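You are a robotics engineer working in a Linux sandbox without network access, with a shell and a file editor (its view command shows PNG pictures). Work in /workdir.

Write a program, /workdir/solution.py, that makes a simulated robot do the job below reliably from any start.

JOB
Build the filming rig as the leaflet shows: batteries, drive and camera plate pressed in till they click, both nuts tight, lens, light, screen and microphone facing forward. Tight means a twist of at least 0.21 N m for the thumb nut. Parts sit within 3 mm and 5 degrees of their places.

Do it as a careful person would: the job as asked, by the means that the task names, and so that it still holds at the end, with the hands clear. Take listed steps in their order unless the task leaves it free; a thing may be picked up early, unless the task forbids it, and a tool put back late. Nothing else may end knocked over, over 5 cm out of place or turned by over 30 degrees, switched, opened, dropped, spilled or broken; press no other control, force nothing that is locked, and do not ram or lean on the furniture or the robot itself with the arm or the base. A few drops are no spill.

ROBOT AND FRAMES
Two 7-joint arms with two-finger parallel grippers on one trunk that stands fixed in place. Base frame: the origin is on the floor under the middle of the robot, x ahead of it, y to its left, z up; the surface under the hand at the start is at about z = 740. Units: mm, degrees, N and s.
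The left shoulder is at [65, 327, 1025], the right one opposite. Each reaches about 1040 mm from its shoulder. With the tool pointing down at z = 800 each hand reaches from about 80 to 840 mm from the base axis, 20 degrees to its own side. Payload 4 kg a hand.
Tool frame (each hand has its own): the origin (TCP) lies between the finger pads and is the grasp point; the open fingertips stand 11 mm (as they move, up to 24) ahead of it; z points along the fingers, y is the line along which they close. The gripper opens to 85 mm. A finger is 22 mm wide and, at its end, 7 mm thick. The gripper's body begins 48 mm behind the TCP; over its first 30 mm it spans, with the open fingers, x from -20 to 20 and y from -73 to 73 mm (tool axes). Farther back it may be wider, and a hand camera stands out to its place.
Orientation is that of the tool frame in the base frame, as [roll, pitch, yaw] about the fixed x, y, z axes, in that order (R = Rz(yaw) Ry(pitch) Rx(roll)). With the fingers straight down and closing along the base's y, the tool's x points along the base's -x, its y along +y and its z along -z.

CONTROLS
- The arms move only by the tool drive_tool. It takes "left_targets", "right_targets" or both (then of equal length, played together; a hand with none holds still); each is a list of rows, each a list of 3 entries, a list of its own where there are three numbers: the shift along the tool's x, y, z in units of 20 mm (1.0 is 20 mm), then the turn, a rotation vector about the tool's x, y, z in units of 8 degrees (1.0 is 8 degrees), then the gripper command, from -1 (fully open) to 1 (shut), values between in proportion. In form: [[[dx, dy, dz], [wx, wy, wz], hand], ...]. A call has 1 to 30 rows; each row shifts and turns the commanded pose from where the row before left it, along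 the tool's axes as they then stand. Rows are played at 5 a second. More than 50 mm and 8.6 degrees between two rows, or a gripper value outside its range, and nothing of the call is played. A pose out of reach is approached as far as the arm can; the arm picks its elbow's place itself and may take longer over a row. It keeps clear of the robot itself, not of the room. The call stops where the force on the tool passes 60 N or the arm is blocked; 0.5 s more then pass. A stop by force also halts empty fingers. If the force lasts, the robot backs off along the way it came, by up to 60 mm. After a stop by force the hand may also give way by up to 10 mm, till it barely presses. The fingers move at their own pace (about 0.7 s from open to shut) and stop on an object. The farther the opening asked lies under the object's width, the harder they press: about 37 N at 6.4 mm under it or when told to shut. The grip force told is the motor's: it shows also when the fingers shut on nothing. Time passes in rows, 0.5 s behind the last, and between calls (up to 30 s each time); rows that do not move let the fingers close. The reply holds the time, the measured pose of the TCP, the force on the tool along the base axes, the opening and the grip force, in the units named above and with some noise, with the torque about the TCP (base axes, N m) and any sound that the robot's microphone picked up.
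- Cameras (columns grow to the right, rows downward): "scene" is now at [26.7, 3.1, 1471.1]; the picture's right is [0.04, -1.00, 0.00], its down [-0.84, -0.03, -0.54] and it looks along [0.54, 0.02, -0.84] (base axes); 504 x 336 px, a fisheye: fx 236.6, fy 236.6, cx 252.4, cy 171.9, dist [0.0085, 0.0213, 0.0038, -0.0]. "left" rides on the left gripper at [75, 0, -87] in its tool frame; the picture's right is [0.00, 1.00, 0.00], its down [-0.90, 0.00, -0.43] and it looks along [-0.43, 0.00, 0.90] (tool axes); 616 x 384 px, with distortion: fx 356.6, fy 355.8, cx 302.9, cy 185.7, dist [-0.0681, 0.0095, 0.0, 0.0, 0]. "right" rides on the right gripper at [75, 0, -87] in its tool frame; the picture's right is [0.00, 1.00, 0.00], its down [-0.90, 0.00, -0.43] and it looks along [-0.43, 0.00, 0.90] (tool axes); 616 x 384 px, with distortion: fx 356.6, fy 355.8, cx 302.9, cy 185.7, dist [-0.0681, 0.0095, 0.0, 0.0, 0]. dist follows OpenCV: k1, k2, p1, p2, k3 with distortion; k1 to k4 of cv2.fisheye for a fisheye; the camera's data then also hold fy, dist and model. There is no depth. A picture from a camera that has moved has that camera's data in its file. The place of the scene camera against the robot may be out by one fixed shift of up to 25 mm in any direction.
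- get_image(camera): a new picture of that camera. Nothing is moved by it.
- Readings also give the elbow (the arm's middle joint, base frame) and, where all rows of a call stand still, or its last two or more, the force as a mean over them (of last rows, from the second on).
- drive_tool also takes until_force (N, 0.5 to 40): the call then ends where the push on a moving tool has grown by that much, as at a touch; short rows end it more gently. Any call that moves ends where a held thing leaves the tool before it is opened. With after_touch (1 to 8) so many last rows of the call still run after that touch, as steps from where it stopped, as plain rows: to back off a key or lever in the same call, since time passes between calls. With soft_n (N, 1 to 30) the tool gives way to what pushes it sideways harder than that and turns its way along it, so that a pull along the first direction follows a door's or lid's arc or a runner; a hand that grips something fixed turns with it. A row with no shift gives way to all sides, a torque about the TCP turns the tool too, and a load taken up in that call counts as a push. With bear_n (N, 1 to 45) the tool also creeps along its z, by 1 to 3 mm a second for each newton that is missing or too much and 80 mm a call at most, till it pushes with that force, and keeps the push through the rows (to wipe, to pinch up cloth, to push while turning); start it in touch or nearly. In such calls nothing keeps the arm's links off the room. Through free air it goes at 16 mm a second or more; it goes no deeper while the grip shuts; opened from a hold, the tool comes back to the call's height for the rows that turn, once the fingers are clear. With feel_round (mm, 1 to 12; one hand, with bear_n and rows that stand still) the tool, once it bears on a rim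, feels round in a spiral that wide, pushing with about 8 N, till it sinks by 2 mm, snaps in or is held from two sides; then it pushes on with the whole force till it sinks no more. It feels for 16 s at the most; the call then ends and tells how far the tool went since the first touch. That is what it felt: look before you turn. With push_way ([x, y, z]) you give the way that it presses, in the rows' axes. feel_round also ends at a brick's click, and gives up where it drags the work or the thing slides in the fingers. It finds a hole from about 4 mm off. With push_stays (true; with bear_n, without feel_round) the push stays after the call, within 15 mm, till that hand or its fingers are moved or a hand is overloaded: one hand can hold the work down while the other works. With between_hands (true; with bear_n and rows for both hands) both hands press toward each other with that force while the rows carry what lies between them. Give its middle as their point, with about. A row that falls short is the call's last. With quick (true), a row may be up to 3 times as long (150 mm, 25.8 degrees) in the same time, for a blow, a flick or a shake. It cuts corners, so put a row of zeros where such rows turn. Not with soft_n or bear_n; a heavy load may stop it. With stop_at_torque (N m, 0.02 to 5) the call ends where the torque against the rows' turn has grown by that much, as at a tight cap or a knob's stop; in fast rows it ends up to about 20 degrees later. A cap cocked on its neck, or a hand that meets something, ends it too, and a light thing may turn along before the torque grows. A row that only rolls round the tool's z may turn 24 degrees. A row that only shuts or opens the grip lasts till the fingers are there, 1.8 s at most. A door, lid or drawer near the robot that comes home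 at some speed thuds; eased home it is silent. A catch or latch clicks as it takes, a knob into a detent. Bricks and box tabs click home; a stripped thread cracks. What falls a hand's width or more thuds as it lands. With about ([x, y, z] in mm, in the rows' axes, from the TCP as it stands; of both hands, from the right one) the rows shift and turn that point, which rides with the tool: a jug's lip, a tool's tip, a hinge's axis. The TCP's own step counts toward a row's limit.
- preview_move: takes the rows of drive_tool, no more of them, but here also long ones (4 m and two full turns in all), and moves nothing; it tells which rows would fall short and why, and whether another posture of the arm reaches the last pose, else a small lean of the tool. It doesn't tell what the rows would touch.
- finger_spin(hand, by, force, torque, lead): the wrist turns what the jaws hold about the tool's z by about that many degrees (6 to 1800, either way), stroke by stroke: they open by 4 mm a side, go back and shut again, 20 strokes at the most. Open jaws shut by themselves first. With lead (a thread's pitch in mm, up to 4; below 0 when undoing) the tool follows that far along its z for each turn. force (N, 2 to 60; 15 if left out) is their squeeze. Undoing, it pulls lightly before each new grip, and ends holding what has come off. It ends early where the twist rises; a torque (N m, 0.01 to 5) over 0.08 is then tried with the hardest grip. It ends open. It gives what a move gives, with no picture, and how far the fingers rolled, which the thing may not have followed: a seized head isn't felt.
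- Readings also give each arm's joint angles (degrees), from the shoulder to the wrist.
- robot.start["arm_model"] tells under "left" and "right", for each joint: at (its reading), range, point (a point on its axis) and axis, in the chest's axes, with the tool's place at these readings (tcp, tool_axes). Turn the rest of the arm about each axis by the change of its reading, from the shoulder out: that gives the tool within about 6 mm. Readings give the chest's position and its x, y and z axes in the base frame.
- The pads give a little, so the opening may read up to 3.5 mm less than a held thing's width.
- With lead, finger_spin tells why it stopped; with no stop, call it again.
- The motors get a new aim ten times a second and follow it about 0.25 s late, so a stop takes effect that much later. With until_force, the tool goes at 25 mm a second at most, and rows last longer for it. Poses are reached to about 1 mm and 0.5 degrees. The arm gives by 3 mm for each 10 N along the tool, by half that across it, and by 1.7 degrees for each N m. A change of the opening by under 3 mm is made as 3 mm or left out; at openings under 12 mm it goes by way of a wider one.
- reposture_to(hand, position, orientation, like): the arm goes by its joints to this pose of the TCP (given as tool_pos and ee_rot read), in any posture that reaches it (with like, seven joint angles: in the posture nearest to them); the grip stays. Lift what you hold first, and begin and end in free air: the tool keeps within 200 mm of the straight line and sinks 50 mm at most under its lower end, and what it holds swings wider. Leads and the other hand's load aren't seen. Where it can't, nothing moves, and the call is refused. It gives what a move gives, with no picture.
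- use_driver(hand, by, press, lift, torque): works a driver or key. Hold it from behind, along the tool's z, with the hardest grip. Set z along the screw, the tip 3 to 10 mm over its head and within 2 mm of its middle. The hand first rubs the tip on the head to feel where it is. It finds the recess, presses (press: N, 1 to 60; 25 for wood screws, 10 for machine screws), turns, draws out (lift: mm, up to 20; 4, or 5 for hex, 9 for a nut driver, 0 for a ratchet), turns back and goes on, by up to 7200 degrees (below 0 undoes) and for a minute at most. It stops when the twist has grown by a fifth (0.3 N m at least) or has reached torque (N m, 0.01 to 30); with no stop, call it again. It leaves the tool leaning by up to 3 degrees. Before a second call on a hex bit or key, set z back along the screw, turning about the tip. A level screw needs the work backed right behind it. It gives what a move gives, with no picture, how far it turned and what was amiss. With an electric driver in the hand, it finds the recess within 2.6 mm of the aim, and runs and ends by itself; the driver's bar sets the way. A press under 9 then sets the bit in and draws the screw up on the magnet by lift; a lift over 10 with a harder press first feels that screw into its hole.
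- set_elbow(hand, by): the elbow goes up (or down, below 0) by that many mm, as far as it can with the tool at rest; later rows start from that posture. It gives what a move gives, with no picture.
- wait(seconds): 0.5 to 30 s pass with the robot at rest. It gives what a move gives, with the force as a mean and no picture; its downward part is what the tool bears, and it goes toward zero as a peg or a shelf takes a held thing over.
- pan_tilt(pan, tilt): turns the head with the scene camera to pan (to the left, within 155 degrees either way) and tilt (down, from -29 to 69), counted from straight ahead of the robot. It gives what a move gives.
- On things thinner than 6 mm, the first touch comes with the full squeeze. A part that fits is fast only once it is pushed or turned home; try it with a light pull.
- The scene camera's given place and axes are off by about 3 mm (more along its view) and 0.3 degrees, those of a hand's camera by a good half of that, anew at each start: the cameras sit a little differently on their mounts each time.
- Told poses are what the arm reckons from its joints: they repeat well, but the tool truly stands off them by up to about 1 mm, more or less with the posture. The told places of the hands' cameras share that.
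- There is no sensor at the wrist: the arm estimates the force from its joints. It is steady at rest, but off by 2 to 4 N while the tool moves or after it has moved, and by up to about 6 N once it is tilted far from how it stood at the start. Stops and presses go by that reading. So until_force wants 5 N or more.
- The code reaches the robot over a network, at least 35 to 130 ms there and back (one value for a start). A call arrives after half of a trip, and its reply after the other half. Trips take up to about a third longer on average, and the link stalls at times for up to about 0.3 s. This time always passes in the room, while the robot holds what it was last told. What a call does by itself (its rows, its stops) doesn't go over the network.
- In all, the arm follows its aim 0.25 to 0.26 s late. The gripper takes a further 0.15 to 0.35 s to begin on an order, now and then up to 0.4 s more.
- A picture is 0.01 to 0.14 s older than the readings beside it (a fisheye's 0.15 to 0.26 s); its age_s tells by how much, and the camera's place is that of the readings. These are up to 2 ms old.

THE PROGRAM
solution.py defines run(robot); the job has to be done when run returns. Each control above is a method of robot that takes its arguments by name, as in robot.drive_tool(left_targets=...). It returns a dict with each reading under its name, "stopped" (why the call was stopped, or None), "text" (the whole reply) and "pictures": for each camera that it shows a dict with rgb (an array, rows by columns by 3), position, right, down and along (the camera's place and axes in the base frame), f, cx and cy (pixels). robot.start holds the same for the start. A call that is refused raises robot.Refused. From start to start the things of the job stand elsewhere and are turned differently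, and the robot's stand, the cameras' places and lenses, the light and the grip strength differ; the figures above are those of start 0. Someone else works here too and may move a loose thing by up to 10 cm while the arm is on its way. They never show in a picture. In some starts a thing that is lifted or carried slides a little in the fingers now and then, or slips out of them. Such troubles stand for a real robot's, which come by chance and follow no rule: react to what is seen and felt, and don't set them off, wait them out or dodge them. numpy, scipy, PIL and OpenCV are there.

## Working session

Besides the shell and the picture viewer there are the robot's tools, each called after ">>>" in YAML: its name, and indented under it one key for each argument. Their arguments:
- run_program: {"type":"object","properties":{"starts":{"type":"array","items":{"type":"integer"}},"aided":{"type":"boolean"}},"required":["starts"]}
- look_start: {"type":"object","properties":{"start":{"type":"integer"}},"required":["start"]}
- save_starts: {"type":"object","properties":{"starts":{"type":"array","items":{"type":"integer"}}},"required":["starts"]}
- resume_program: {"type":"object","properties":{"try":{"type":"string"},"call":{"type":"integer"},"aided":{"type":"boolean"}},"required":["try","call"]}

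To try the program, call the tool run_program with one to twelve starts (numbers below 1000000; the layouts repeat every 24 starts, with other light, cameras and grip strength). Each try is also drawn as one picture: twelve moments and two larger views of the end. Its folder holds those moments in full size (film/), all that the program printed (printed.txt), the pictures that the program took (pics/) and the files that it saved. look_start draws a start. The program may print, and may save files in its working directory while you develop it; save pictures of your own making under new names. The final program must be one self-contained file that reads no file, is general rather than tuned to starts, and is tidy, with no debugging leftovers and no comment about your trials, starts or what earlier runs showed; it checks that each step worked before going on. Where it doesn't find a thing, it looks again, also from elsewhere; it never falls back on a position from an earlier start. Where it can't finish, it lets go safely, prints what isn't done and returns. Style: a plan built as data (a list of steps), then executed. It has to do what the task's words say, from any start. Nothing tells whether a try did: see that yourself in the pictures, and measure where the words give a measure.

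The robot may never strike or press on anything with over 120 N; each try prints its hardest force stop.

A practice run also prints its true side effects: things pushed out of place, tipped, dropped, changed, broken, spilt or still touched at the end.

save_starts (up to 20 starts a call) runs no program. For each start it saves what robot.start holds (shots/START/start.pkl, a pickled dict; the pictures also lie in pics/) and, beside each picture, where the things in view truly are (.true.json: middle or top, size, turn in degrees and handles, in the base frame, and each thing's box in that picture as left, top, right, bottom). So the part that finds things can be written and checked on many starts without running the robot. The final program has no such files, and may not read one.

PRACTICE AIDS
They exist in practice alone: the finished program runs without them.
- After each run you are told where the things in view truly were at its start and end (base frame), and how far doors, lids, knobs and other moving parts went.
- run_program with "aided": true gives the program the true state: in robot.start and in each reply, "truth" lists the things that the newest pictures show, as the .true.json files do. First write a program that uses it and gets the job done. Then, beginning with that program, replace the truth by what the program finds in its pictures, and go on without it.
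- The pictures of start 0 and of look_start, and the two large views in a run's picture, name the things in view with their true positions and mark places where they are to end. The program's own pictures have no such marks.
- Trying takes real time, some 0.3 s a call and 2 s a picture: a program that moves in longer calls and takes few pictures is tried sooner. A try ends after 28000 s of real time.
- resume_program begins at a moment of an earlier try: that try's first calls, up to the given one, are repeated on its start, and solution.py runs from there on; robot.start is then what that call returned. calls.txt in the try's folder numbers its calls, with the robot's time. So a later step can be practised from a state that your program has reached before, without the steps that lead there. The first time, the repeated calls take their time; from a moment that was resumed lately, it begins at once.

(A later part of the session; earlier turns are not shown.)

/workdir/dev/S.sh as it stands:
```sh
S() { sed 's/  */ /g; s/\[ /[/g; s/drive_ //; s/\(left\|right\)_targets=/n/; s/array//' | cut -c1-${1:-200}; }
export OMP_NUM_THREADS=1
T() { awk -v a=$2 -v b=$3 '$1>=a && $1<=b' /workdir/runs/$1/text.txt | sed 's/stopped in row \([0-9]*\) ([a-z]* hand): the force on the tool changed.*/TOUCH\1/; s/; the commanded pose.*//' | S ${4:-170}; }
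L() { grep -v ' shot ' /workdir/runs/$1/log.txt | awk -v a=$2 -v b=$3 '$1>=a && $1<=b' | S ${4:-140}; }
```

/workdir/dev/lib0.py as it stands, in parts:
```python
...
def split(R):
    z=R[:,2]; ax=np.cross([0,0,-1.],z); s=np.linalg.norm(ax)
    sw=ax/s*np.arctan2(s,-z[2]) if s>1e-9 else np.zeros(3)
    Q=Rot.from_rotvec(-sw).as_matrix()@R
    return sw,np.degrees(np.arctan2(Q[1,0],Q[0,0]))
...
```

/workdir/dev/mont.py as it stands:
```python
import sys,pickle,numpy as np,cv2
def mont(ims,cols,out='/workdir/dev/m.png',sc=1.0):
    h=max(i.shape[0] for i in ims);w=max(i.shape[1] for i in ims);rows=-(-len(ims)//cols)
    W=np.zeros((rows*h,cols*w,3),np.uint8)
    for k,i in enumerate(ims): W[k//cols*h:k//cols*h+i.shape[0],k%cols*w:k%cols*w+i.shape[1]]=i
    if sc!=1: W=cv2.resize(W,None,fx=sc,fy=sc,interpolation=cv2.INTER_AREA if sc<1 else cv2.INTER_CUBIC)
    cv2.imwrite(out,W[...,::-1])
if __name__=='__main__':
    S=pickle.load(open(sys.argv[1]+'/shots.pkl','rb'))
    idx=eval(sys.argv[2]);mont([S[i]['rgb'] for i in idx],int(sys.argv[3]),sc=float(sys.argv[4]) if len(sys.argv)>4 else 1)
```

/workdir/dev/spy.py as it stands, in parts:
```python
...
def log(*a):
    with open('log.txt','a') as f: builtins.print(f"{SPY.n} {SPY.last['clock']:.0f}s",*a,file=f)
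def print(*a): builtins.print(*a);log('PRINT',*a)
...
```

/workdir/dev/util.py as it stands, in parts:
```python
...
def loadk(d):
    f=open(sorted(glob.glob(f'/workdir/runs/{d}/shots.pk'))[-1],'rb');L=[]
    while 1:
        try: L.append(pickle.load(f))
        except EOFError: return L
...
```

```bash
cd /workdir; . dev/S.sh; T 018_start74 128 139 150; L 018_start74 112 134; cat > dev/lw.py <<'E'
import glob,re,sys
for d in sorted(glob.glob('/workdir/runs/'+sys.argv[1])):
    steps=[(int(l.split()[0]),l.split('STEP')[1].strip()) for l in open(d+'/log.txt') if 'STEP' in l and l[0].isdigit()]
    res={int(l.split()[0]):l.split('lower')[1].strip() for l in open(d+'/log.txt') if '  lower' in l}
    cur=[]
    for l in open(d+'/text.txt'):
        if 'insert>lower' in l: cur.append(l)
        elif cur:
            if any('bear_down' in c for c in cur):
                n=int(cur[0].split()[0]);z=[float(re.search(r'\[(.*?)\]',c).group(1).split()[2]) for c in cur]
                print(d[-11:-8],d[-2:],n,[s for k,s in steps if k<=n][-1][-22:],*[('F' if 'feel_round' in c else 'B' if 'bear_n' in c else 't')+f'{q-z[-1]:.1f}' for c,q in zip(cur,z)],re.sub(' +',' ',res.get(int(cur[-1].split()[0]),'')))
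            cur=[]
E
python3 dev/lw.py '01[68]_*'
```

```text
129 277.9 insert>come_down r n5 [630.4 -124.5 830.3] [-180. -1.7 0.2] F [-0.1 0.7 -2.5] w 55.9 [20 50 0 69 0 59 -19] 3
130 278.8 insert>check_approach>look>look r n1 [630.7 -124.7 830.6] [-180. -1.7 0.2] F [0.2 0.8 -1.8] w 55.9 [20 50 0 69 0 59 -19] 2
132 281.6 insert>fly_over r n5 [630.8 -124.9 978.4] [-179.9 -1.4 0.2] F [0.9 -0.3 -2.1] w 55.9 [20 43 0 54 0 80 -19] 4
133 282.4 insert>check_approach>look>look r n1 [630.5 -125. 978.3] [-179.9 -1.4 0.2] F [0.8 -0.4 -2.5] w 55.9 [20 43 0 54 0 80 -19] 1
135 285.1 insert>come_down r n5 [631.6 -124.6 837. ] [180. -1.7 0.2] F [0.2 0.6 -0.9] w 55.9 [20 50 0 68 0 60 -19] 3
136 286.0 insert>check_approach>look>look r n1 [630.5 -124.5 835.5] [180. -1.6 0.2] F [1.2 0.6 -2.7] w 55.9 [20 50 0 68 0 59 -19] 2
138 287.9 insert>settle r n1 [631.2 -124.4 824.5] [-179.9 -1.3 0.2] F [0.2 1.3 -2.1] w 55.9 [20 51 0 68 0 59 -19] 4
139 289.9 insert>lower r n8 until_force=7.0 [630.2 -124.9 813.4] [180. -1.2 0.2] F [1.1 1. -0.2] w 55.9 [20 51 0 69 0 57 -19] TOUCH7
119 265s rig 0.62 [584.8 -139.7 748.2] -90.01 err [-0.2 0.3 0.5] yaw -0.0 tilt 0.0/0
119 265s SLID battery 0.18 0.66 [0.1 -0.1 5. ] [-0.1 -0.2 0.1] err [-1. 0.8 -0.7] yaw 0.2 tilt 0.2/1
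122 268s rig 0.62 [584.9 -140. 748.2] -89.98 err [-0.1 0. 0.5] yaw 0.0 tilt 0.0/0
122 268s held battery 0.67 0.67 [-0. -0. 0.] [-0. 0.1 0. ] err [-1.2 0.5 -0.6] yaw 0.1 tilt 0.2/1
125 272s rig 0.62 [584.5 -139.7 748.2] -89.95 err [-0.5 0.3 0.5] yaw 0.1 tilt 0.0/0
125 272s SLID battery 0.24 0.68 [-0. -0. 4.3] [0. 0.1 0. ] err [-1.2 0.8 -0.6] yaw 0.1 tilt 0.1/1
128 275s rig 0.62 [584.8 -139.8 748.2] -89.99 err [-0.2 0.2 0.5] yaw 0.0 tilt 0.0/0
128 275s held battery 0.67 0.68 [0.1 0. -0.2] [-0. -0.3 0. ] err [-1.2 0.1 0.1] yaw 0.1 tilt 0.3/1
131 279s rig 0.62 [584.4 -139.6 748.2] -89.94 err [-0.6 0.4 0.5] yaw 0.1 tilt 0.0/0
131 279s SLID battery 0.19 0.67 [-0.2 -0.1 5.5] [0.1 0.3 0. ] err [-1.3 0.6 -0.7] yaw 0.0 tilt 0.5/1
134 282s rig 0.62 [584.8 -140. 748.2] -89.99 err [-0.2 0. 0.5] yaw 0.0 tilt 0.0/0
134 282s held battery 0.66 0.67 [0.2 0. -0.2] [0. -0.3 -0. ] err [-1.6 0.3 -0.8] yaw 0.1 tilt 0.2/1
016 72 267 slide the left grip on t110.0 B109.9 t0.0 True 0.0 [-0.1 0.8 -1.7]
016 72 304 lide the right grip on t108.3 B108.3 t108.1 F27.7 t0.0 True 0.0 [ 0.8 -1.1 0.3]
016 72 628 crophone in its cradle t0.6 B0.0 True 0.0 [-0.5 0.6 10.4]
016 73 626 crophone in its cradle t2.6 B0.0 True 0.0 [5.2 0.3 5.1]
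016 75 313 lide the right grip on t112.2 B112.1 t111.0 F31.1 t0.0 True 0.0 [ 0.1 -0.3 -4.3]
016 75 656 crophone in its cradle t2.4 B0.0 True 0.0 [5. 0.2 5.4]
016 78 342 slide the left grip on t112.9 B112.8 t107.7 F28.0 t0.0 True 0.0 [ 0.3 -0.5 -5.4]
016 78 416 lay the top bar on t0.1 B0.0 True 0.0 [0.3 0.7 8.4]
016 79 762 crophone in its cradle t3.2 B0.0 True 0.0 [5.9 0.3 4.1]
016 82 278 slide the left grip on t109.6 B109.6 t108.1 F27.5 t0.0 True 0.0 [ 1. 0. -1.5]
016 82 371 lay the top bar on t0.2 B0.0 True 0.0 [0.2 0.5 8.7]
016 85 295 lide the right grip on t111.9 B111.9 t111.3 F31.2 t0.0 True 0.0 [ 0.8 1. -3.8]
016 90 274 slide the left grip on t109.8 B109.6 t0.0 True 0.0 [-0.6 0.1 -1.6]
016 90 309 lide the right grip on t108.4 B108.3 t107.9 F27.6 t0.0 True 0.0 [ 0.3 -0.4 -0.1]
016 90 659 crophone in its cradle t2.8 B0.0 True 0.0 [0.3 0.5 0.4]
016 92 301 lide the right grip on t109.2 B108.9 t109.2 F28.6 t0.0 True 0.0 [ 0.2 0.4 -0.9]
016 92 338 lay the top bar on t4.7 B0.0 True 0.0 [ 0.2 -0.2 0.6]
016 93 267 slide the left grip on t110.4 B110.4 t109.4 F30.0 t0.0 True 0.0 [-0.1 -0.7 -1.1]
016 93 304 lide the right grip on t107.4 B83.7 t0.0 True 0.0 [-0.1 0.3 -0.3]
016 94 124 s in the right battery t3.8 B0.0 True 0.0 [-0.2 0.8 3.2]
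016 94 308 lide the right grip on t110.3 B110.3 t110.0 F30.1 t0.0 True 0.0 [ 1.3 0.7 -2.3]
016 94 668 crophone in its cradle t2.7 B0.0 True 2.0 [ 4.6 -0.6 4.7]
016 95 275 slide the left grip on t108.5 B108.5 t0.0 True 0.0 [-0.6 -0.1 1.5]
016 95 311 lide the right grip on t108.2 B108.0 t0.0 True 0.0 [ 0.1 -0. 0.7]
016 95 348 lay the top bar on t4.0 B0.0 True 0.0 [ 0.1 -0. 0.4]
016 95 682  filter into the light t38.0 B38.0 t37.3 F0.0 True 12.0 [-0.2 0.4 6.6]
018 76 269 slide the left grip on t111.1 B111.0 t109.9 F30.1 t0.0 True 0.0 [-0.6 -0.8 -3.1]
018 76 306 lide the right grip on t108.8 B108.8 t108.0 F27.5 t0.0 True 0.0 [ 0.9 -0.3 2.2]
018 76 345 lay the top bar on t4.4 B0.0 True 0.0 [0.3 1. 0.4]
018 76 381 ten the left thumb nut t8.6 B8.2 t0.0 True 7.5 [-0.2 0.9 2.4]
018 77 286 slide the left grip on t119.3 B119.1 t118.1 F38.7 t0.0 True 0.0 [ 0.1 0.5 -1.4]
018 77 323 lide the right grip on t107.5 B85.3 t0.0 True 0.0 [-0.2 -0.1 0.7]
018 77 358 lay the top bar on t7.9 B0.0 True 0.0 [0.6 0.1 0.9]
018 77 619  filter into the light t37.7 B37.8 t37.8 F37.8 t38.0 F0.0 True 12.0 [-0.1 2.3 6.9]
018 80 274 slide the left grip on t107.6 B90.0 t0.0 True 0.0 [ 0.7 0.9 -0.6]
018 80 308 lide the right grip on t108.3 B108.3 t107.4 F27.7 t0.0 True 0.0 [-0.2 -0.3 -0.6]
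018 80 345 lay the top bar on t8.0 B8.0 t7.2 F0.0 True 0.0 [-1.5 -0.4 0.5]
018 80 549 e receiver in its shoe t9.0 B0.0 True 0.0 [ 0.1 -1.9 -1.9]
018 81 385 slide the left grip on t118.0 B109.1 t108.3 F29.0 t0.0 True 0.0 [ 0.1 -0.4 -0.6]
018 81 425 lide the right grip on t117.2 B108.2 t0.0 True 0.0 [0.3 1.1 0. ]
018 83 275 slide the left grip on t112.2 B112.2 t111.1 F31.6 t0.0 True 0.0 [ 0.5 1.1 -2. ]
018 84 393 slide the left grip on t110.4 B110.3 t108.1 F27.9 t0.0 True 0.0 [-0.3 -2.5 -1.5]
018 84 727  filter into the light t28.4 B17.4 t0.0 True 12.0 [0.3 2.4 7. ]
018 86 317 lide the right grip on t107.9 B83.8 t0.0 True 0.0 [0. 0. 0.2]
018 86 565 e receiver in its shoe t13.1 B13.1 t13.0 F0.0 True 0.0 [ 1.1 3. -0.8]
018 87 326 slide the left grip on t108.4 B108.2 t107.9 F27.5 t0.0 True 0.0 [ 0.8 -1.7 0.2]
018 87 411 lide the right grip on t51.5 B37.2 t0.0 True 60.8 [-0.5 0.7 56.4]
018 88 279 slide the left grip on t109.9 B109.8 t107.3 F27.1 t0.0 True 0.0 [-0.3 0.3 -2.2]
018 88 316 lide the right grip on t117.8 B109.1 t108.7 F28.5 t0.0 True 0.0 [-0.3 0.4 -0.6]
018 89 264 slide the left grip on t113.1 B113.0 t106.0 F26.1 t0.0 True 0.0 [-0. -1. -5.1]
018 89 333 lay the top bar on t1.5 B1.1 t0.0 True 0.0 [-0.2 -0. 3.8]
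018 89 596  filter into the light t42.2 B42.1 t41.5 F42.1 t42.0 F0.0 True 12.0 [-1.3 -0.2 6.1]
018 91 128 s in the right battery t7.6 B0.0 True 3.0 [-0.1 -0.6 -0.1]
018 91 279 slide the left grip on t118.4 B118.0 t117.1 F37.2 t0.0 True 0.0 [ 0.1 0. -0.8]
018 91 317 lide the right grip on t113.1 B113.1 t110.9 F31.2 t0.0 True 0.0 [-0.2 -0.1 -5.7]
```

```bash
cd /workdir; . dev/S.sh; for r in 018_start83 018_start91; do n=$(grep 'STEP slide the filter' runs/$r/log.txt | cut -d' ' -f1); L $r $((n+1)) $((n+330)) 150 | grep -v ' rig \| board ' | head -32; echo; done
```

```text
601 1334s judge filter 0.87 [589.4 245.7 778.9] 0 err [1.4 0.7 -0.1] yaw -0.1 tilt 0.0/0
609 1349s PRINT slide the filter into the light: stopped (right hand): the held thing left the tool; the commanded pose is now the measured one
653 1408s seek base 0.29 (([503.2, -157.6, 814.3]), 0) err [1.2 0.4 0.3] yaw -0.0 tilt 0.0/0 8s
653 1408s seek filter 0.47 (([583.2, 113.1, 757.8]), 78) err [0.2 0.1 1.8] yaw -0.1 tilt 78.2/78 3s
653 1408s plan filter 6 197.5 right (64, 62, 30, 48, 63, 80) 0.3s
653 1408s plan filter 25 144.5 right (64, 40, 60, 18, 29, 80) 0.0s
661 1442s judge filter 0.7 [584.2 112.3 756.8] 78 err [1.2 -0.7 0.8] yaw -0.1 tilt 78.0/78
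661 1442s judge filter 0.55 [584.2 110.2 759.9] 90 err [1.2 -2.8 3.9] yaw -89.9 tilt 89.6/78
661 1442s judge filter 0.55 [584.2 110.2 759.9] 90 err [1.2 -2.8 3.9] yaw -89.9 tilt 89.6/78
661 1442s judge filter 0.55 [584.2 110.2 759.9] 90 err [1.2 -2.8 3.9] yaw -89.9 tilt 89.6/78
661 1442s judge filter 0.55 [584.2 110.2 759.9] 90 err [1.2 -2.8 3.9] yaw -89.9 tilt 89.6/78
669 1454s REFUSED set_down>fly_over>swing_to {'hand': 'right', 'position': [588.0, 236.0, 1183.0], 'orientation': [180.0, -59.0, 89.0], 'like': [30.0,
670 1454s REFUSED set_down>fly_over>swing_to {'hand': 'right', 'position': [545.0, 211.0, 1183.0], 'orientation': [180.0, -59.0, 89.0], 'like': [30.0,
671 1454s REFUSED set_down>fly_over>swing_to {'hand': 'right', 'position': [484.0, 176.0, 1183.0], 'orientation': [180.0, -59.0, 89.0], 'like': [30.0,
671 1454s PRINT slide the filter into the light: the right arm finds no way
714 1505s seek base 0.29 (([503.3, -157.8, 814.4]), 0) err [1.3 0.2 0.4] yaw -0.1 tilt 0.0/0 8s
717 1526s SLID filter 0.1 0.69 [-1.6 -0. 2.3] [-0.1 4.5 0.2] err [-0.3 0.3 0.6] yaw -0.1 tilt 4.5/5
720 1530s held filter 0.69 0.69 [0. -0. -0.] [-0.1 0. 0.1] err [-0.2 0.7 0. ] yaw 0.1 tilt 0.0/0
723 1538s plan filter 6 88.1 right (3, 0.0, 30, 30, 29, 19) 0.2s
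735 1556s judge filter 0.87 [590.7 246.1 778.9] 0 err [2.7 1.1 -0.1] yaw 0.1 tilt 0.0/0
742 1567s PRINT slide the filter into the light: stopped in row 6 (right hand): the held thing left the tool; the commanded pose is now the measured o
787 1624s seek base 0.28 (([503. , -157.6, 814.3]), 0) err [1. 0.4 0.3] yaw -0.0 tilt 0.0/0 9s
787 1624s seek filter 0.49 (([581.8, 247.9, 779. ]), 0) err [-1.2 1.9 0. ] yaw 0.2 tilt 0.0/2 3s
787 1624s plan filter 6 88.3 right (3, 0.0, 30, 30, 29, 19) 0.2s
798 1654s judge filter 0.49 [585. 246.7 776.5] 7 err [2. 0.7 -2.5] yaw -0.1 tilt 6.6/2
798 1654s plan filter 6 98.1 right (3, 0.0, 30, 36, 39, 19) 0.2s
810 1671s judge filter 0.81 [584.4 247.2 784.9] 6 err [1.4 1.2 5.9] yaw 0.5 tilt 6.1/2
810 1671s plan filter 6 97.1 right (3, 0.0, 30, 35, 38, 19) 0.2s
822 1688s judge filter 0.0 [574.1 244.7 741.4] 0 err [-8.9 -1.3 -37.6] yaw 0.2 tilt 0.0/2
822 1688s PRINT slide the filter into the light: the filter is not where it was
866 1746s seek base 0.29 (([503.4, -157.7, 814.4]), 0) err [1.4 0.3 0.4] yaw -0.0 tilt 0.0/0 8s
866 1746s seek filter 0.37 (([581.7, 246.6, 779.1]), 90) err [-1.3 0.6 0.1] yaw 90.0 tilt 90.0/2 3s

598 1324s judge filter 0.85 [684.6 310.8 779. ] 0 err [0.6 -0.2 -0. ] yaw 0.4 tilt 0.0/0
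606 1337s PRINT slide the filter into the light: stopped (left hand): the held thing left the tool; the commanded pose is now the measured one
650 1395s seek base 0.26 (([586.5, -79.7, 814.3]), 0) err [0.5 0.3 0.3] yaw 0.3 tilt 0.0/0 8s
650 1395s seek filter 0.52 (([658. , 239.6, 749.8]), 90) err [0. 0.6 0.8] yaw 0.3 tilt 90.0/90 4s
650 1395s plan filter 6 254.2 left (64, 106, 60, 30, 48, 80) 0.3s
650 1395s plan filter 25 228.1 left (64, 84, 75, 15, 18, 80) 0.2s
662 1436s judge filter 0.71 [658. 239.6 749.7] 90 err [0. 0.6 0.7] yaw 0.3 tilt 90.0/90
662 1436s judge filter 0.41 [659.3 240.4 749.4] 90 err [1.3 1.4 0.4] yaw -89.7 tilt 90.0/90
662 1436s judge filter 0.41 [659.3 240.4 749.4] 90 err [1.3 1.4 0.4] yaw -89.7 tilt 90.0/90
662 1436s judge filter 0.41 [659.3 240.4 749.4] 90 err [1.3 1.4 0.4] yaw -89.7 tilt 90.0/90
662 1436s judge filter 0.41 [659.3 240.4 749.4] 90 err [1.3 1.4 0.4] yaw -89.7 tilt 90.0/90
670 1449s REFUSED insert>fly_over>swing_to {'hand': 'left', 'position': [538.0, -20.0, 1196.0], 'orientation': [-180.0, -60.0, -0.0], 'like': [59.0, 1
671 1449s REFUSED insert>fly_over>swing_to {'hand': 'left', 'position': [513.0, 23.0, 1196.0], 'orientation': [-180.0, -60.0, -0.0], 'like': [59.0, 8.
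672 1449s REFUSED insert>fly_over>swing_to {'hand': 'left', 'position': [477.0, 83.0, 1196.0], 'orientation': [-180.0, -60.0, -0.0], 'like': [59.0, -2
672 1449s PRINT slide the filter into the light: the left arm finds no way
674 1450s REFUSED survey>park>swing_to {'hand': 'left', 'position': [380.0, 520.0, 1200.0], 'orientation': [180.0, 0.0, 90.0], 'like': [-31.0, 9.0, 0.
675 1450s REFUSED survey>park>swing_to {'hand': 'left', 'position': [337.0, 494.0, 1200.0], 'orientation': [180.0, 0.0, 90.0], 'like': [-31.0, 2.0, 0.
676 1450s REFUSED survey>park>swing_to {'hand': 'left', 'position': [277.0, 459.0, 1200.0], 'orientation': [180.0, 0.0, 90.0], 'like': [-31.0, -8.0, 0
676 1450s PRINT slide the filter into the light: the left arm finds no way
678 1451s REFUSED survey>park>swing_to {'hand': 'left', 'position': [380.0, 520.0, 1200.0], 'orientation': [180.0, 0.0, 90.0], 'like': [-31.0, 9.0, 0.
679 1451s REFUSED survey>park>swing_to {'hand': 'left', 'position': [337.0, 494.0, 1200.0], 'orientation': [180.0, 0.0, 90.0], 'like': [-31.0, 2.0, 0.
680 1451s REFUSED survey>park>swing_to {'hand': 'left', 'position': [277.0, 459.0, 1200.0], 'orientation': [180.0, 0.0, 90.0], 'like': [-31.0, -8.0, 0
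680 1451s PRINT slide the filter into the light: the left arm finds no way
682 1452s REFUSED survey>park>swing_to {'hand': 'left', 'position': [380.0, 520.0, 1200.0], 'orientation': [180.0, 0.0, 90.0], 'like': [-31.0, 9.0, 0.
683 1452s REFUSED survey>park>swing_to {'hand': 'left', 'position': [337.0, 494.0, 1200.0], 'orientation': [180.0, 0.0, 90.0], 'like': [-31.0, 2.0, 0.
684 1452s REFUSED survey>park>swing_to {'hand': 'left', 'position': [277.0, 459.0, 1200.0], 'orientation': [180.0, 0.0, 90.0], 'like': [-31.0, -8.0, 0
684 1452s PRINT slide the filter into the light: the left arm finds no way
686 1452s REFUSED survey>park>swing_to {'hand': 'left', 'position': [380.0, 520.0, 1200.0], 'orientation': [180.0, 0.0, 90.0], 'like': [-31.0, 9.0, 0.
687 1452s REFUSED survey>park>swing_to {'hand': 'left', 'position': [337.0, 494.0, 1200.0], 'orientation': [180.0, 0.0, 90.0], 'like': [-31.0, 2.0, 0.
688 1452s REFUSED survey>park>swing_to {'hand': 'left', 'position': [277.0, 459.0, 1200.0], 'orientation': [180.0, 0.0, 90.0], 'like': [-31.0, -8.0, 0
688 1452s PRINT slide the filter into the light: the left arm finds no way
690 1454s REFUSED survey>park>swing_to {'hand': 'left', 'position': [380.0, 520.0, 1200.0], 'orientation': [180.0, 0.0, 90.0], 'like': [-31.0, 9.0, 0.
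```

```bash
cd /workdir; . dev/S.sh; T 018_start83 603 610 150; T 018_start83 663 673 150;  T 018_start83 737 743 150; echo; T 018_start91 600 607 150; T 018_start91 663 673 150; sed -n '669,672p' runs/018_start91/calls.txt | cut -c1-300
```

```text
603 1339.1 take r n16 until_force=8.0 [583.2 246.2 808.1] [-180. -29.8 -1.1] F [2.3 2.3 1.4] w 18.9 [56 68 -1 41 32 58 -72] 2
604 1340.7 take>set_opening r n2 [583.2 246. 808.8] [179.9 -29.8 -1.1] F [2. 2. 1.9] w 2.8 [56 68 -1 41 32 58 -72] 3
605 1341.5 take>look r n1 [583.2 245.9 808.8] [179.9 -29.8 -1.1] F [2. 2. 1.9] w 2.8 [56 68 -1 41 32 58 -72] 2
607 1343.1 take r n5 until_force=20 [583.4 246.2 829. ] [-180. -29.8 -1.1] F [1.8 2.5 -0.3] w 2.8 [56 66 -2 40 31 60 -71] 3
608 1346.2 insert>fly_over>climb r n9 [550.1 194.4 1101.7] [179.9 -29.8 -1.2] F [2.6 1.4 0.8] w 2.8 [56 49 -3 27 27 87 -56] 3
609 1349.1 insert>fly_over>swing_to r repost [574.3 131.4 1089.7] [179.7 -30.2 9.6] F [1.9 0.7 1.2] w 0.0 [48 36 -4 54 24 67 -46] stopped (right hand)
610 1349.8 recover r n1 [572.4 133.8 1089.1] [179.8 -30.1 9.7] F [1.8 0.8 0.5] w 0.0 [48 37 -4 53 24 67 -47] 0
663 1447.1 take r n16 until_force=8.0 [585.7 92.5 769.4] [178.8 18.2 -85.5] F [3.2 0.2 -0.4] w 80.3 [30 60 0 62 -20 52 -104] 2
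664 1449.2 take>set_opening r n2 [586. 93.3 770.9] [179.2 18.2 -85.5] F [3.2 -1.2 3.9] w 63.9 [30 60 0 62 -20 51 -104] 3
665 1449.9 take>look r n1 [586.1 93.2 770.9] [179.1 18.2 -85.5] F [3.6 -1. 3. ] w 63.9 [30 60 0 62 -20 51 -104] 2
667 1451.6 take r n5 until_force=20 [585. 92.8 789.7] [179.2 18.2 -85.4] F [4. -0.3 0. ] w 63.9 [31 58 0 62 -20 53 -105] 2
668 1453.9 set_down>fly_over>climb r n9 [566.2 93.6 1045.7] [179.3 18.1 -85.5] F [3. -0.5 -0.7] w 63.9 [33 45 2 41 -18 85 -116] 3
672 1454.8 recover r n1 [566. 93.6 1045.1] [179.2 18.2 -85.5] F [3.8 0.3 -1.2] w 63.9 [33 45 2 41 -18 85 -116] 1
673 1458.5 survey>use>park>swing_to r repost [379.5 -520. 1200.1] [179.9 0.1 -90.2] F [2.2 0.1 -0.3] w 63.9 [-26 8 5 68 0 102 -58] 4
737 1561.6 take r n15 until_force=8.0 [584.6 246.1 808. ] [180. -29.9 -0.6] F [4.2 1.7 -1. ] w 18.9 [56 68 -1 41 31 57 -71] 2
738 1563.0 take>set_opening r n2 [584.7 246. 808.2] [180. -29.9 -1.1] F [1.8 1.1 0.8] w 2.8 [57 68 -1 41 31 58 -72] 2
739 1563.7 take>look r n1 [584.7 246. 808.3] [179.9 -29.9 -1.1] F [1.8 0.9 0.8] w 2.8 [57 68 -1 41 31 58 -72] 2
741 1565.4 take r n5 until_force=20 [584.5 246.5 829.2] [-179.9 -29.9 -1.2] F [1.7 1.5 -0.6] w 2.8 [56 66 -1 40 30 60 -71] 3
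742 1567.2 insert>fly_over>climb r n9 [568.5 220.8 1010.2] [-179.9 -29.9 -1.2] F [3.1 2.4 0. ] w 0.0 [56 54 -4 33 29 77 -62] stopped in row 6 (right h
743 1568.0 recover r n1 [568.5 220.8 1010.3] [180. -29.9 -1.2] F [2.3 3.2 -0.9] w 0.0 [56 54 -4 33 29 77 -62] 1

600 1329.0 take l n16 until_force=8.0 [684.5 311. 810.3] [180. -0.1 0.3] F [0.7 -0.7 1.1] w 18.9 [1 55 -1 62 1 62 -2] 2
601 1330.4 take>set_opening l n2 [684.5 311. 810.2] [180. -0.1 0.3] F [0.5 -0.8 1. ] w 2.7 [1 55 -1 62 1 62 -2] 1
602 1331.2 take>look l n1 [684.5 311. 810.2] [180. -0.1 0.3] F [0.6 -0.7 1.1] w 2.7 [1 55 -1 62 1 62 -2] 1
604 1332.8 take l n5 until_force=20 [684.7 311.3 830.5] [180. -0.2 0.3] F [0.8 0.3 -1. ] w 2.7 [1 53 -1 61 1 64 -2] 2
605 1335.0 insert>fly_over>climb l n8 [665.3 310.9 1054.6] [180. -0.2 0.3] F [0.6 -0.6 1.1] w 2.7 [1 44 -1 39 0 96 -2] 2
606 1336.6 insert>fly_over>swing_to l repost [661.9 253.5 1054.4] [179.7 -0.2 -13.9] F [0.1 -1.2 0.5] w 0.0 [7 44 0 38 0 96 6] stopped (left hand): th
607 1337.3 recover l n1 [662.3 256. 1054.8] [179.8 -0.2 -13.6] F [0.3 -0.5 -0.3] w 0.0 [6 44 0 38 0 96 6] 0
663 1438.1 take>set_opening l n2 [652.5 212.1 834.6] [180. 30. -101.5] F [-1.3 -0.7 1.5] w 80.8 [21 56 -9 63 38 73 59] 1
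664 1441.9 take l n16 until_force=8.0 [652.3 212.8 769.2] [180. 30.1 -101.4] F [0.1 -0.6 1. ] w 80.8 [21 62 -7 64 39 67 55] 2
665 1443.9 take>set_opening l n2 [652.4 211.8 770.3] [179.9 30.1 -101.8] F [0. -0.8 2.8] w 64.0 [22 62 -8 64 39 67 55] 3
666 1444.7 take>look l n1 [652.4 211.8 770.3] [179.9 30.1 -101.8] F [0.1 -0.8 3.3] w 64.0 [22 62 -8 64 39 67 55] 2
668 1446.3 take l n5 until_force=20 [651.9 211.8 790.3] [-180. 30. -101.8] F [-1.6 0. -0.4] w 64.0 [21 60 -8 64 39 69 56] 2
669 1448.9 insert>fly_over>climb l n10 [651.4 211.6 1083.4] [180. 30.1 -101.8] F [-2.2 -0.2 1.3] w 64.0 [23 47 -8 34 36 105 79] 2
673 1449.8 recover l n1 [651.5 211.8 1083.1] [180. 30.1 -101.7] F [-2.2 -0.2 1.3] w 64.0 [23 47 -8 34 36 104 79] 1
669 1449.8 s drive_tool
670 1450.7 s drive_tool
671 1451.6 s drive_tool
672 1452.5 s drive_tool
```

```bash
cd /workdir/dev; export OMP_NUM_THREADS=1; sed -n '/^def draw/,/^def loadk/p' util.py | head -24; cat > t.py <<'E'
from util import *
S=loadk('018_start83');I=[]
for s in S:
    if 790<s['n']<=823:
        print(s['n'],s['where'],s['read'][s['cam']+'_tool_pos'],s['read'][s['cam']+'_ee_rot']);I.append(s['rgb'])
mont(I[:9],3)
E
python3 t.py
```

```text
def draw(v,items,size=400,crop=True,gam=0.8,others=(),sc=1):
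    P=[]
    for sh,po in items:
        t=Tracing(v,sh,po,others,1);P.append(v.project(t.world)[0])
    A=np.vstack(P) if P else np.zeros((0,2))
    if crop and len(A):
        c=(A.max(0)+A.min(0))/2;r=(A.max(0)-A.min(0)).max()/2+10;k=size/2/r;o=size/2-k*c;dim=(size,size)
    elif crop: k=size/616;o=np.zeros(2);dim=(size,size)
    else: k=sc;o=np.zeros(2);dim=(int(616*sc),int(384*sc))
    im=cv2.warpAffine(v.rgb,np.array([[k,0,o[0]],[0,k,o[1]]],float),dim,flags=cv2.INTER_CUBIC)
    im=(255*(im/255.)**gam).astype(np.uint8)
    for p in A*k+o: cv2.circle(im,(int(p[0]*16),int(p[1]*16)),14,(255,0,255) if not crop else (255,255,0),-1,cv2.LINE_AA,4)
    return im
KN={'rig base':BASE,'rig battery':BATTERY,'video drive':DRIVE,'camera plate':PLATE,'video camera':CAMERA,'wooden grip':GRIP,'top bar':BAR,'thumb nut':NUT,'video light':LIGHT,'sound receiver':RECEIVER,'microphone cradle':CRADLE,'warm filter':FILTER,'microphone':MICROPHONE}
def truepose(t): return shift(*t['centre'])@turn(Z*t['yaw'])@shift(*-KN[t['name']].shape.middle)
def loadk(d):
791 take>look_over>look>look [437.4, 198.2, 1015.4] [179.8, -0.1, 48.0]
794 take>look_over>look>look [541.3, 105.0, 1015.8] [179.9, 0.0, 48.5]
798 take>look>look [575.2, 248.2, 873.0] [-179.8, -30.0, -1.1]
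803 take>look_over>look>look [435.5, 198.9, 1015.5] [180.0, 0.0, 48.6]
806 take>look_over>look>look [539.6, 106.9, 1015.6] [179.9, 0.0, 48.6]
810 take>look>look [576.3, 253.9, 870.2] [175.2, -35.2, 1.4]
815 take>look_over>look>look [435.2, 199.4, 1016.0] [179.9, 0.0, 48.3]
818 take>look_over>look>look [539.6, 107.4, 1015.7] [179.9, 0.0, 48.3]
822 take>look>look [576.0, 253.3, 878.4] [175.5, -34.8, 1.7]
```

View /workdir/dev/m.png

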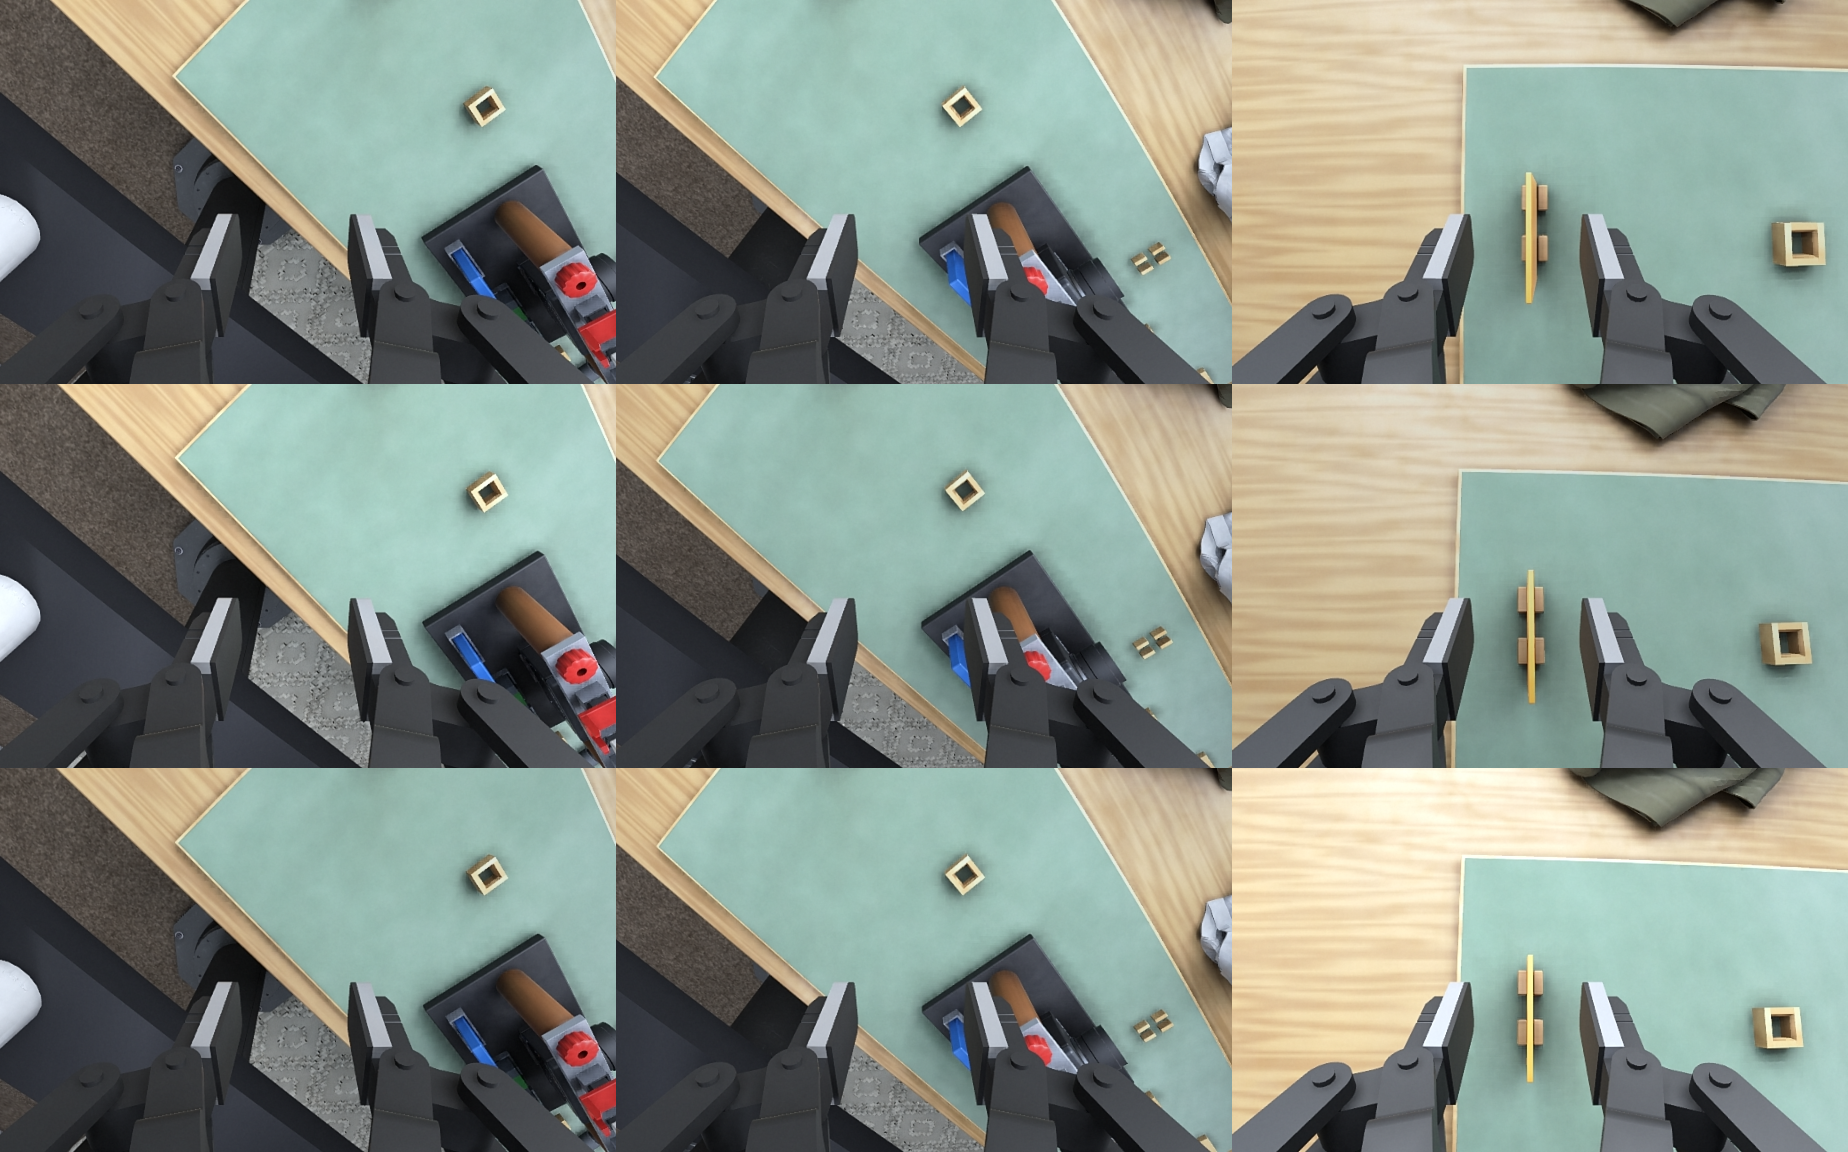

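```bash
cd /workdir; ls runs/018_start91; grep -h -i "refus" runs/01*/printed.txt | sed 's/.*refused//' | sed 's/[0-9.]\+/N/g' | sort | uniq -c | sort -rn | head -5; grep -c REFUSED runs/01[68]*/log.txt | grep -v ':0'; sed -n '1,135p' src/d_sight.py
```

```text
calls.txt
end.pkl
film
film.png
log.txt
pics
printed.txt
shots.pk
solution.py
text.txt
      7 : it found no way there; nothing moved
runs/016_start95/log.txt:2
runs/018_start81/log.txt:2
runs/018_start83/log.txt:3
runs/018_start87/log.txt:3
runs/018_start88/log.txt:2
runs/018_start91/log.txt:46


# ------------------------------------------------------------------------------- sight

def ramp(values, low, high):
    return np.clip((values - low) / (high - low), 0, 1)


def colour_maps(rgb):
    """How well each pixel matches each colour, with the green board as the reference."""
    logs = np.log(rgb.astype(np.float32) + 8)
    red, blue, light = logs[..., 0] - logs[..., 1], logs[..., 2] - logs[..., 1], logs.mean(axis=2)
    board = (red + 0.7 * blue < -0.16) & (red > -0.3) & (red < -0.08) & (blue < 0.02) & (light > 4.4)
    reference = [np.median(c[board]) for c in (red, blue, light)] if board.mean() > 0.02 else (-0.17, -0.08, 5.1)
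    red, blue, light = red - reference[0] - 0.19, blue - reference[1] - 0.12, light - reference[2]
    glare = ramp(rgb[..., 1], 205, 240) * ramp(rgb[..., 0], 242, 230)
    muted = ramp(red - blue, 0.24, 0.14) * ramp(blue - red, 0.42, 0.3) * ramp(red, -0.42, -0.32)
    plain = muted * np.maximum(ramp(red + blue - 0.09 * glare, -0.25, -0.17), ramp(light, -0.85, -1.15))
    green = ramp(red + blue, -0.45, -0.6) * ramp(red, -0.22, -0.32)
    warm = ramp(red - blue, 0.12, 0.24) * ramp(red, 0.55, 0.42) * ramp(blue, -0.6, -0.48)
    brown = warm * ramp(red - 0.1 * light, 0.17, 0.24)
    yellow = ramp(-blue - 1.7 * red, 0.1, 0.2) * ramp(blue, -0.2, -0.3) * ramp(red, -0.14, -0.07) * ramp(light, -0.2, 0)
    orange = np.maximum(ramp(red - blue, 0.62, 0.85) * ramp(blue, -0.35, -0.5), yellow)
    return {'plain': plain, 'grey': plain, 'dark': plain * ramp(light, 0.15, -0.15),
            'white': muted * ramp(red, -0.16, -0.11) * ramp(light, -0.8, -0.4),
            'green': green, 'cell': np.maximum(plain, green),
            'red': ramp(red + 2 * blue, 0.05, 0.25) * ramp(red, 0.15, 0.3), 'brown': brown,
            'orange': orange, 'wood': warm * ramp(light, -0.8, -0.5),
            'blue': ramp(blue - red, 0.35, 0.55) * ramp(blue, 0.08, 0.2),
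            'board': ramp(np.hypot(red + 0.19, blue + 0.12), 0.1, 0.06) * ramp(light, -1.1, -0.8)}


class View:
    """A hand camera's picture, with the camera's and the hand's pose."""

    def __init__(self, picture, tool, opening, mount):
        self.camera = tool @ mount
        self.focal = np.array([picture['f'], picture.get('fy', picture['f'])])
        self.centre = np.array([picture['cx'], picture['cy']])
        self.k1, self.k2 = picture.get('dist', (0, 0))[:2]
        self.rgb = np.asarray(picture['rgb'], np.uint8)
        self.size = np.array(self.rgb.shape[1::-1])
        self.smooth = cv2.GaussianBlur(self.rgb.astype(np.float32), (0, 0), 0.7)
        self.tool, self.blockers = tool, [(hand_shape(round(opening), True), tool)]

    @property
    def eye(self):
        return self.camera[:3, 3]

    @cached_property
    def colours(self):
        return {name: np.uint8(255 * match) for name, match in colour_maps(self.smooth).items()}

    def project(self, points):
        """The pixels of the points, and which of them lie in the picture."""
        local = apply(inverse(self.camera), points)
        flat = local[..., :2] / np.maximum(local[..., 2:], 1.0)
        r2 = np.minimum(np.sum(flat * flat, axis=-1, keepdims=True), 3.0)
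        pixels = flat * (1 + r2 * (self.k1 + r2 * self.k2)) * self.focal + self.centre
        return pixels, np.all((pixels > 3) & (pixels < self.size - 4), axis=-1) & (local[..., 2] > 20)

    def unhidden(self, points, others):
        """Which points neither the hand nor the other bodies cover. A body is a (shape, pose) pair."""
        clear = np.ones(len(points), bool)
        rays = unit(points - self.eye)
        for shape, pose in [*self.blockers, *others]:
            to_middle = apply(pose, shape.middle) - self.eye
            near = clear & (to_middle @ to_middle - (rays @ to_middle) ** 2 < shape.radius ** 2)
            if near.any():
                back = inverse(pose)
                clear[near] = ~shape.hides(apply(back, points[near]), apply(back, self.eye))
        return clear

    def cover(self, bodies):
        """The mask of the pixels on which these bodies are seen."""
        mask = np.zeros(self.rgb.shape[:2], np.uint8)
        for shape, pose in bodies:
            for corners in shape.hulls:
                pixels, inside = self.project(apply(pose, corners))
                if inside.any() or self.project(apply(pose, corners.mean(axis=0)))[1]:
                    cv2.fillConvexPoly(mask, cv2.convexHull(np.int32(np.clip(pixels.round(), -3000, 3000))), 1)
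        return cv2.dilate(mask, np.ones((5, 5))) > 0

    def layers(self, image, origin, cells, step):
        """Yields the image as it falls on each level of a grid, indexed by x and y."""
        lens = np.array([[self.focal[0], 0, self.centre[0]], [0, self.focal[1], self.centre[1]], [0, 0, 1]])
        straight = cv2.undistort(cv2.blur(image, (3, 3)), lens, np.array([self.k1, self.k2, 0, 0]))
        back = inverse(self.camera)
        for level in range(cells[2]):
            plane = lens @ np.column_stack([back[:3, 1] * step, back[:3, 0] * step, apply(back, origin + Z * level * step)])
            yield cv2.warpPerspective(straight, plane, (cells[1], cells[0]), flags=cv2.INTER_LINEAR | cv2.WARP_INVERSE_MAP)

    def edges_near(self, pixels, normals, reach, tint):
        """Along each normal: where the colour changes fastest, how fast, and how much the tint fades there."""
        steps = np.arange(-np.ceil(reach) - 2, np.ceil(reach) + 2.1, 0.5)
        lines = np.float32(pixels[:, None] + steps[:, None] * normals[:, None])
        aside = np.float32(normals[:, None, ::-1] * [1.2, -1.2])
        profile = sum(cv2.remap(self.smooth, lines + k * aside, None, cv2.INTER_CUBIC, borderMode=cv2.BORDER_REPLICATE)
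                      for k in (-1, 0, 1)) / 3
        tinted = cv2.remap(self.colours[tint], lines, None, cv2.INTER_LINEAR, borderMode=cv2.BORDER_REPLICATE) / 255
        slope = norm(profile[:, 4:-2] - profile[:, 2:-4])
        before, here, after = slope[:, :-2], slope[:, 1:-1], slope[:, 2:]
        peak = (here > before) & (here >= after) & (here > 2.5)
        fine = 0.25 * (after - before) / np.maximum(2 * here - before - after, 1e-6)
        return steps[4:-4] + peak * fine, peak * here, np.maximum(tinted[:, :-8] - tinted[:, 8:], 0)


class Tracing:
    """A model's outline in one view, with the picture's edges that lie near it."""

    def __init__(self, view, shape, pose, others, reach):
        points, along, outward, rim, index = shape.outline(apply(inverse(pose), view.eye))
        world = apply(pose, points)
        pixels, keep = view.project(world)
        keep[keep] = view.unhidden(world[keep], others)
        slopes = (view.project(world[:, None] + 0.1 * np.eye(3))[0] - pixels[:, None]) * 10
        tangents, outward = (np.einsum('nji,nj->ni', slopes, v @ pose[:3, :3].T) for v in (along, outward))
        scale = view.focal[0] / norm(world - view.eye)
        length = np.minimum(norm(tangents) / scale, 1)
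        normals = unit(tangents[:, ::-1] * [1, -1])
        normals[np.sum(normals * outward, axis=1) < 0] *= -1
        keep &= length > 0.15
        self.view, self.world, self.rim, self.index = view, world[keep], rim[keep], index[keep]
        self.scale, self.weight = scale[keep], length[keep] * np.where(self.rim, 1.0, 0.5)
        self.slope = np.einsum('ni,nji->nj', normals[keep], slopes[keep])
        if keep.any():
            reach = max(3, reach * self.scale.max())
            self.offsets, strengths, fade = view.edges_near(pixels[keep], normals[keep], reach, shape.tint)
            fitting = np.where(self.rim[:, None], (fade + 0.1) / (fade.max(axis=1, keepdims=True) + 0.1), 1 - 0.5 * fade)
            self.strengths = strengths * fitting ** 2

    def match(self, move, tolerance):
        """For each outline point after a small move: pixels to the likeliest edge, and trust in it."""
        gaps = self.offsets - np.sum((apply(move, self.world) - self.world) * self.slope, axis=1)[:, None]
        sigma = np.maximum(tolerance * self.scale, 0.7)[:, None]
```

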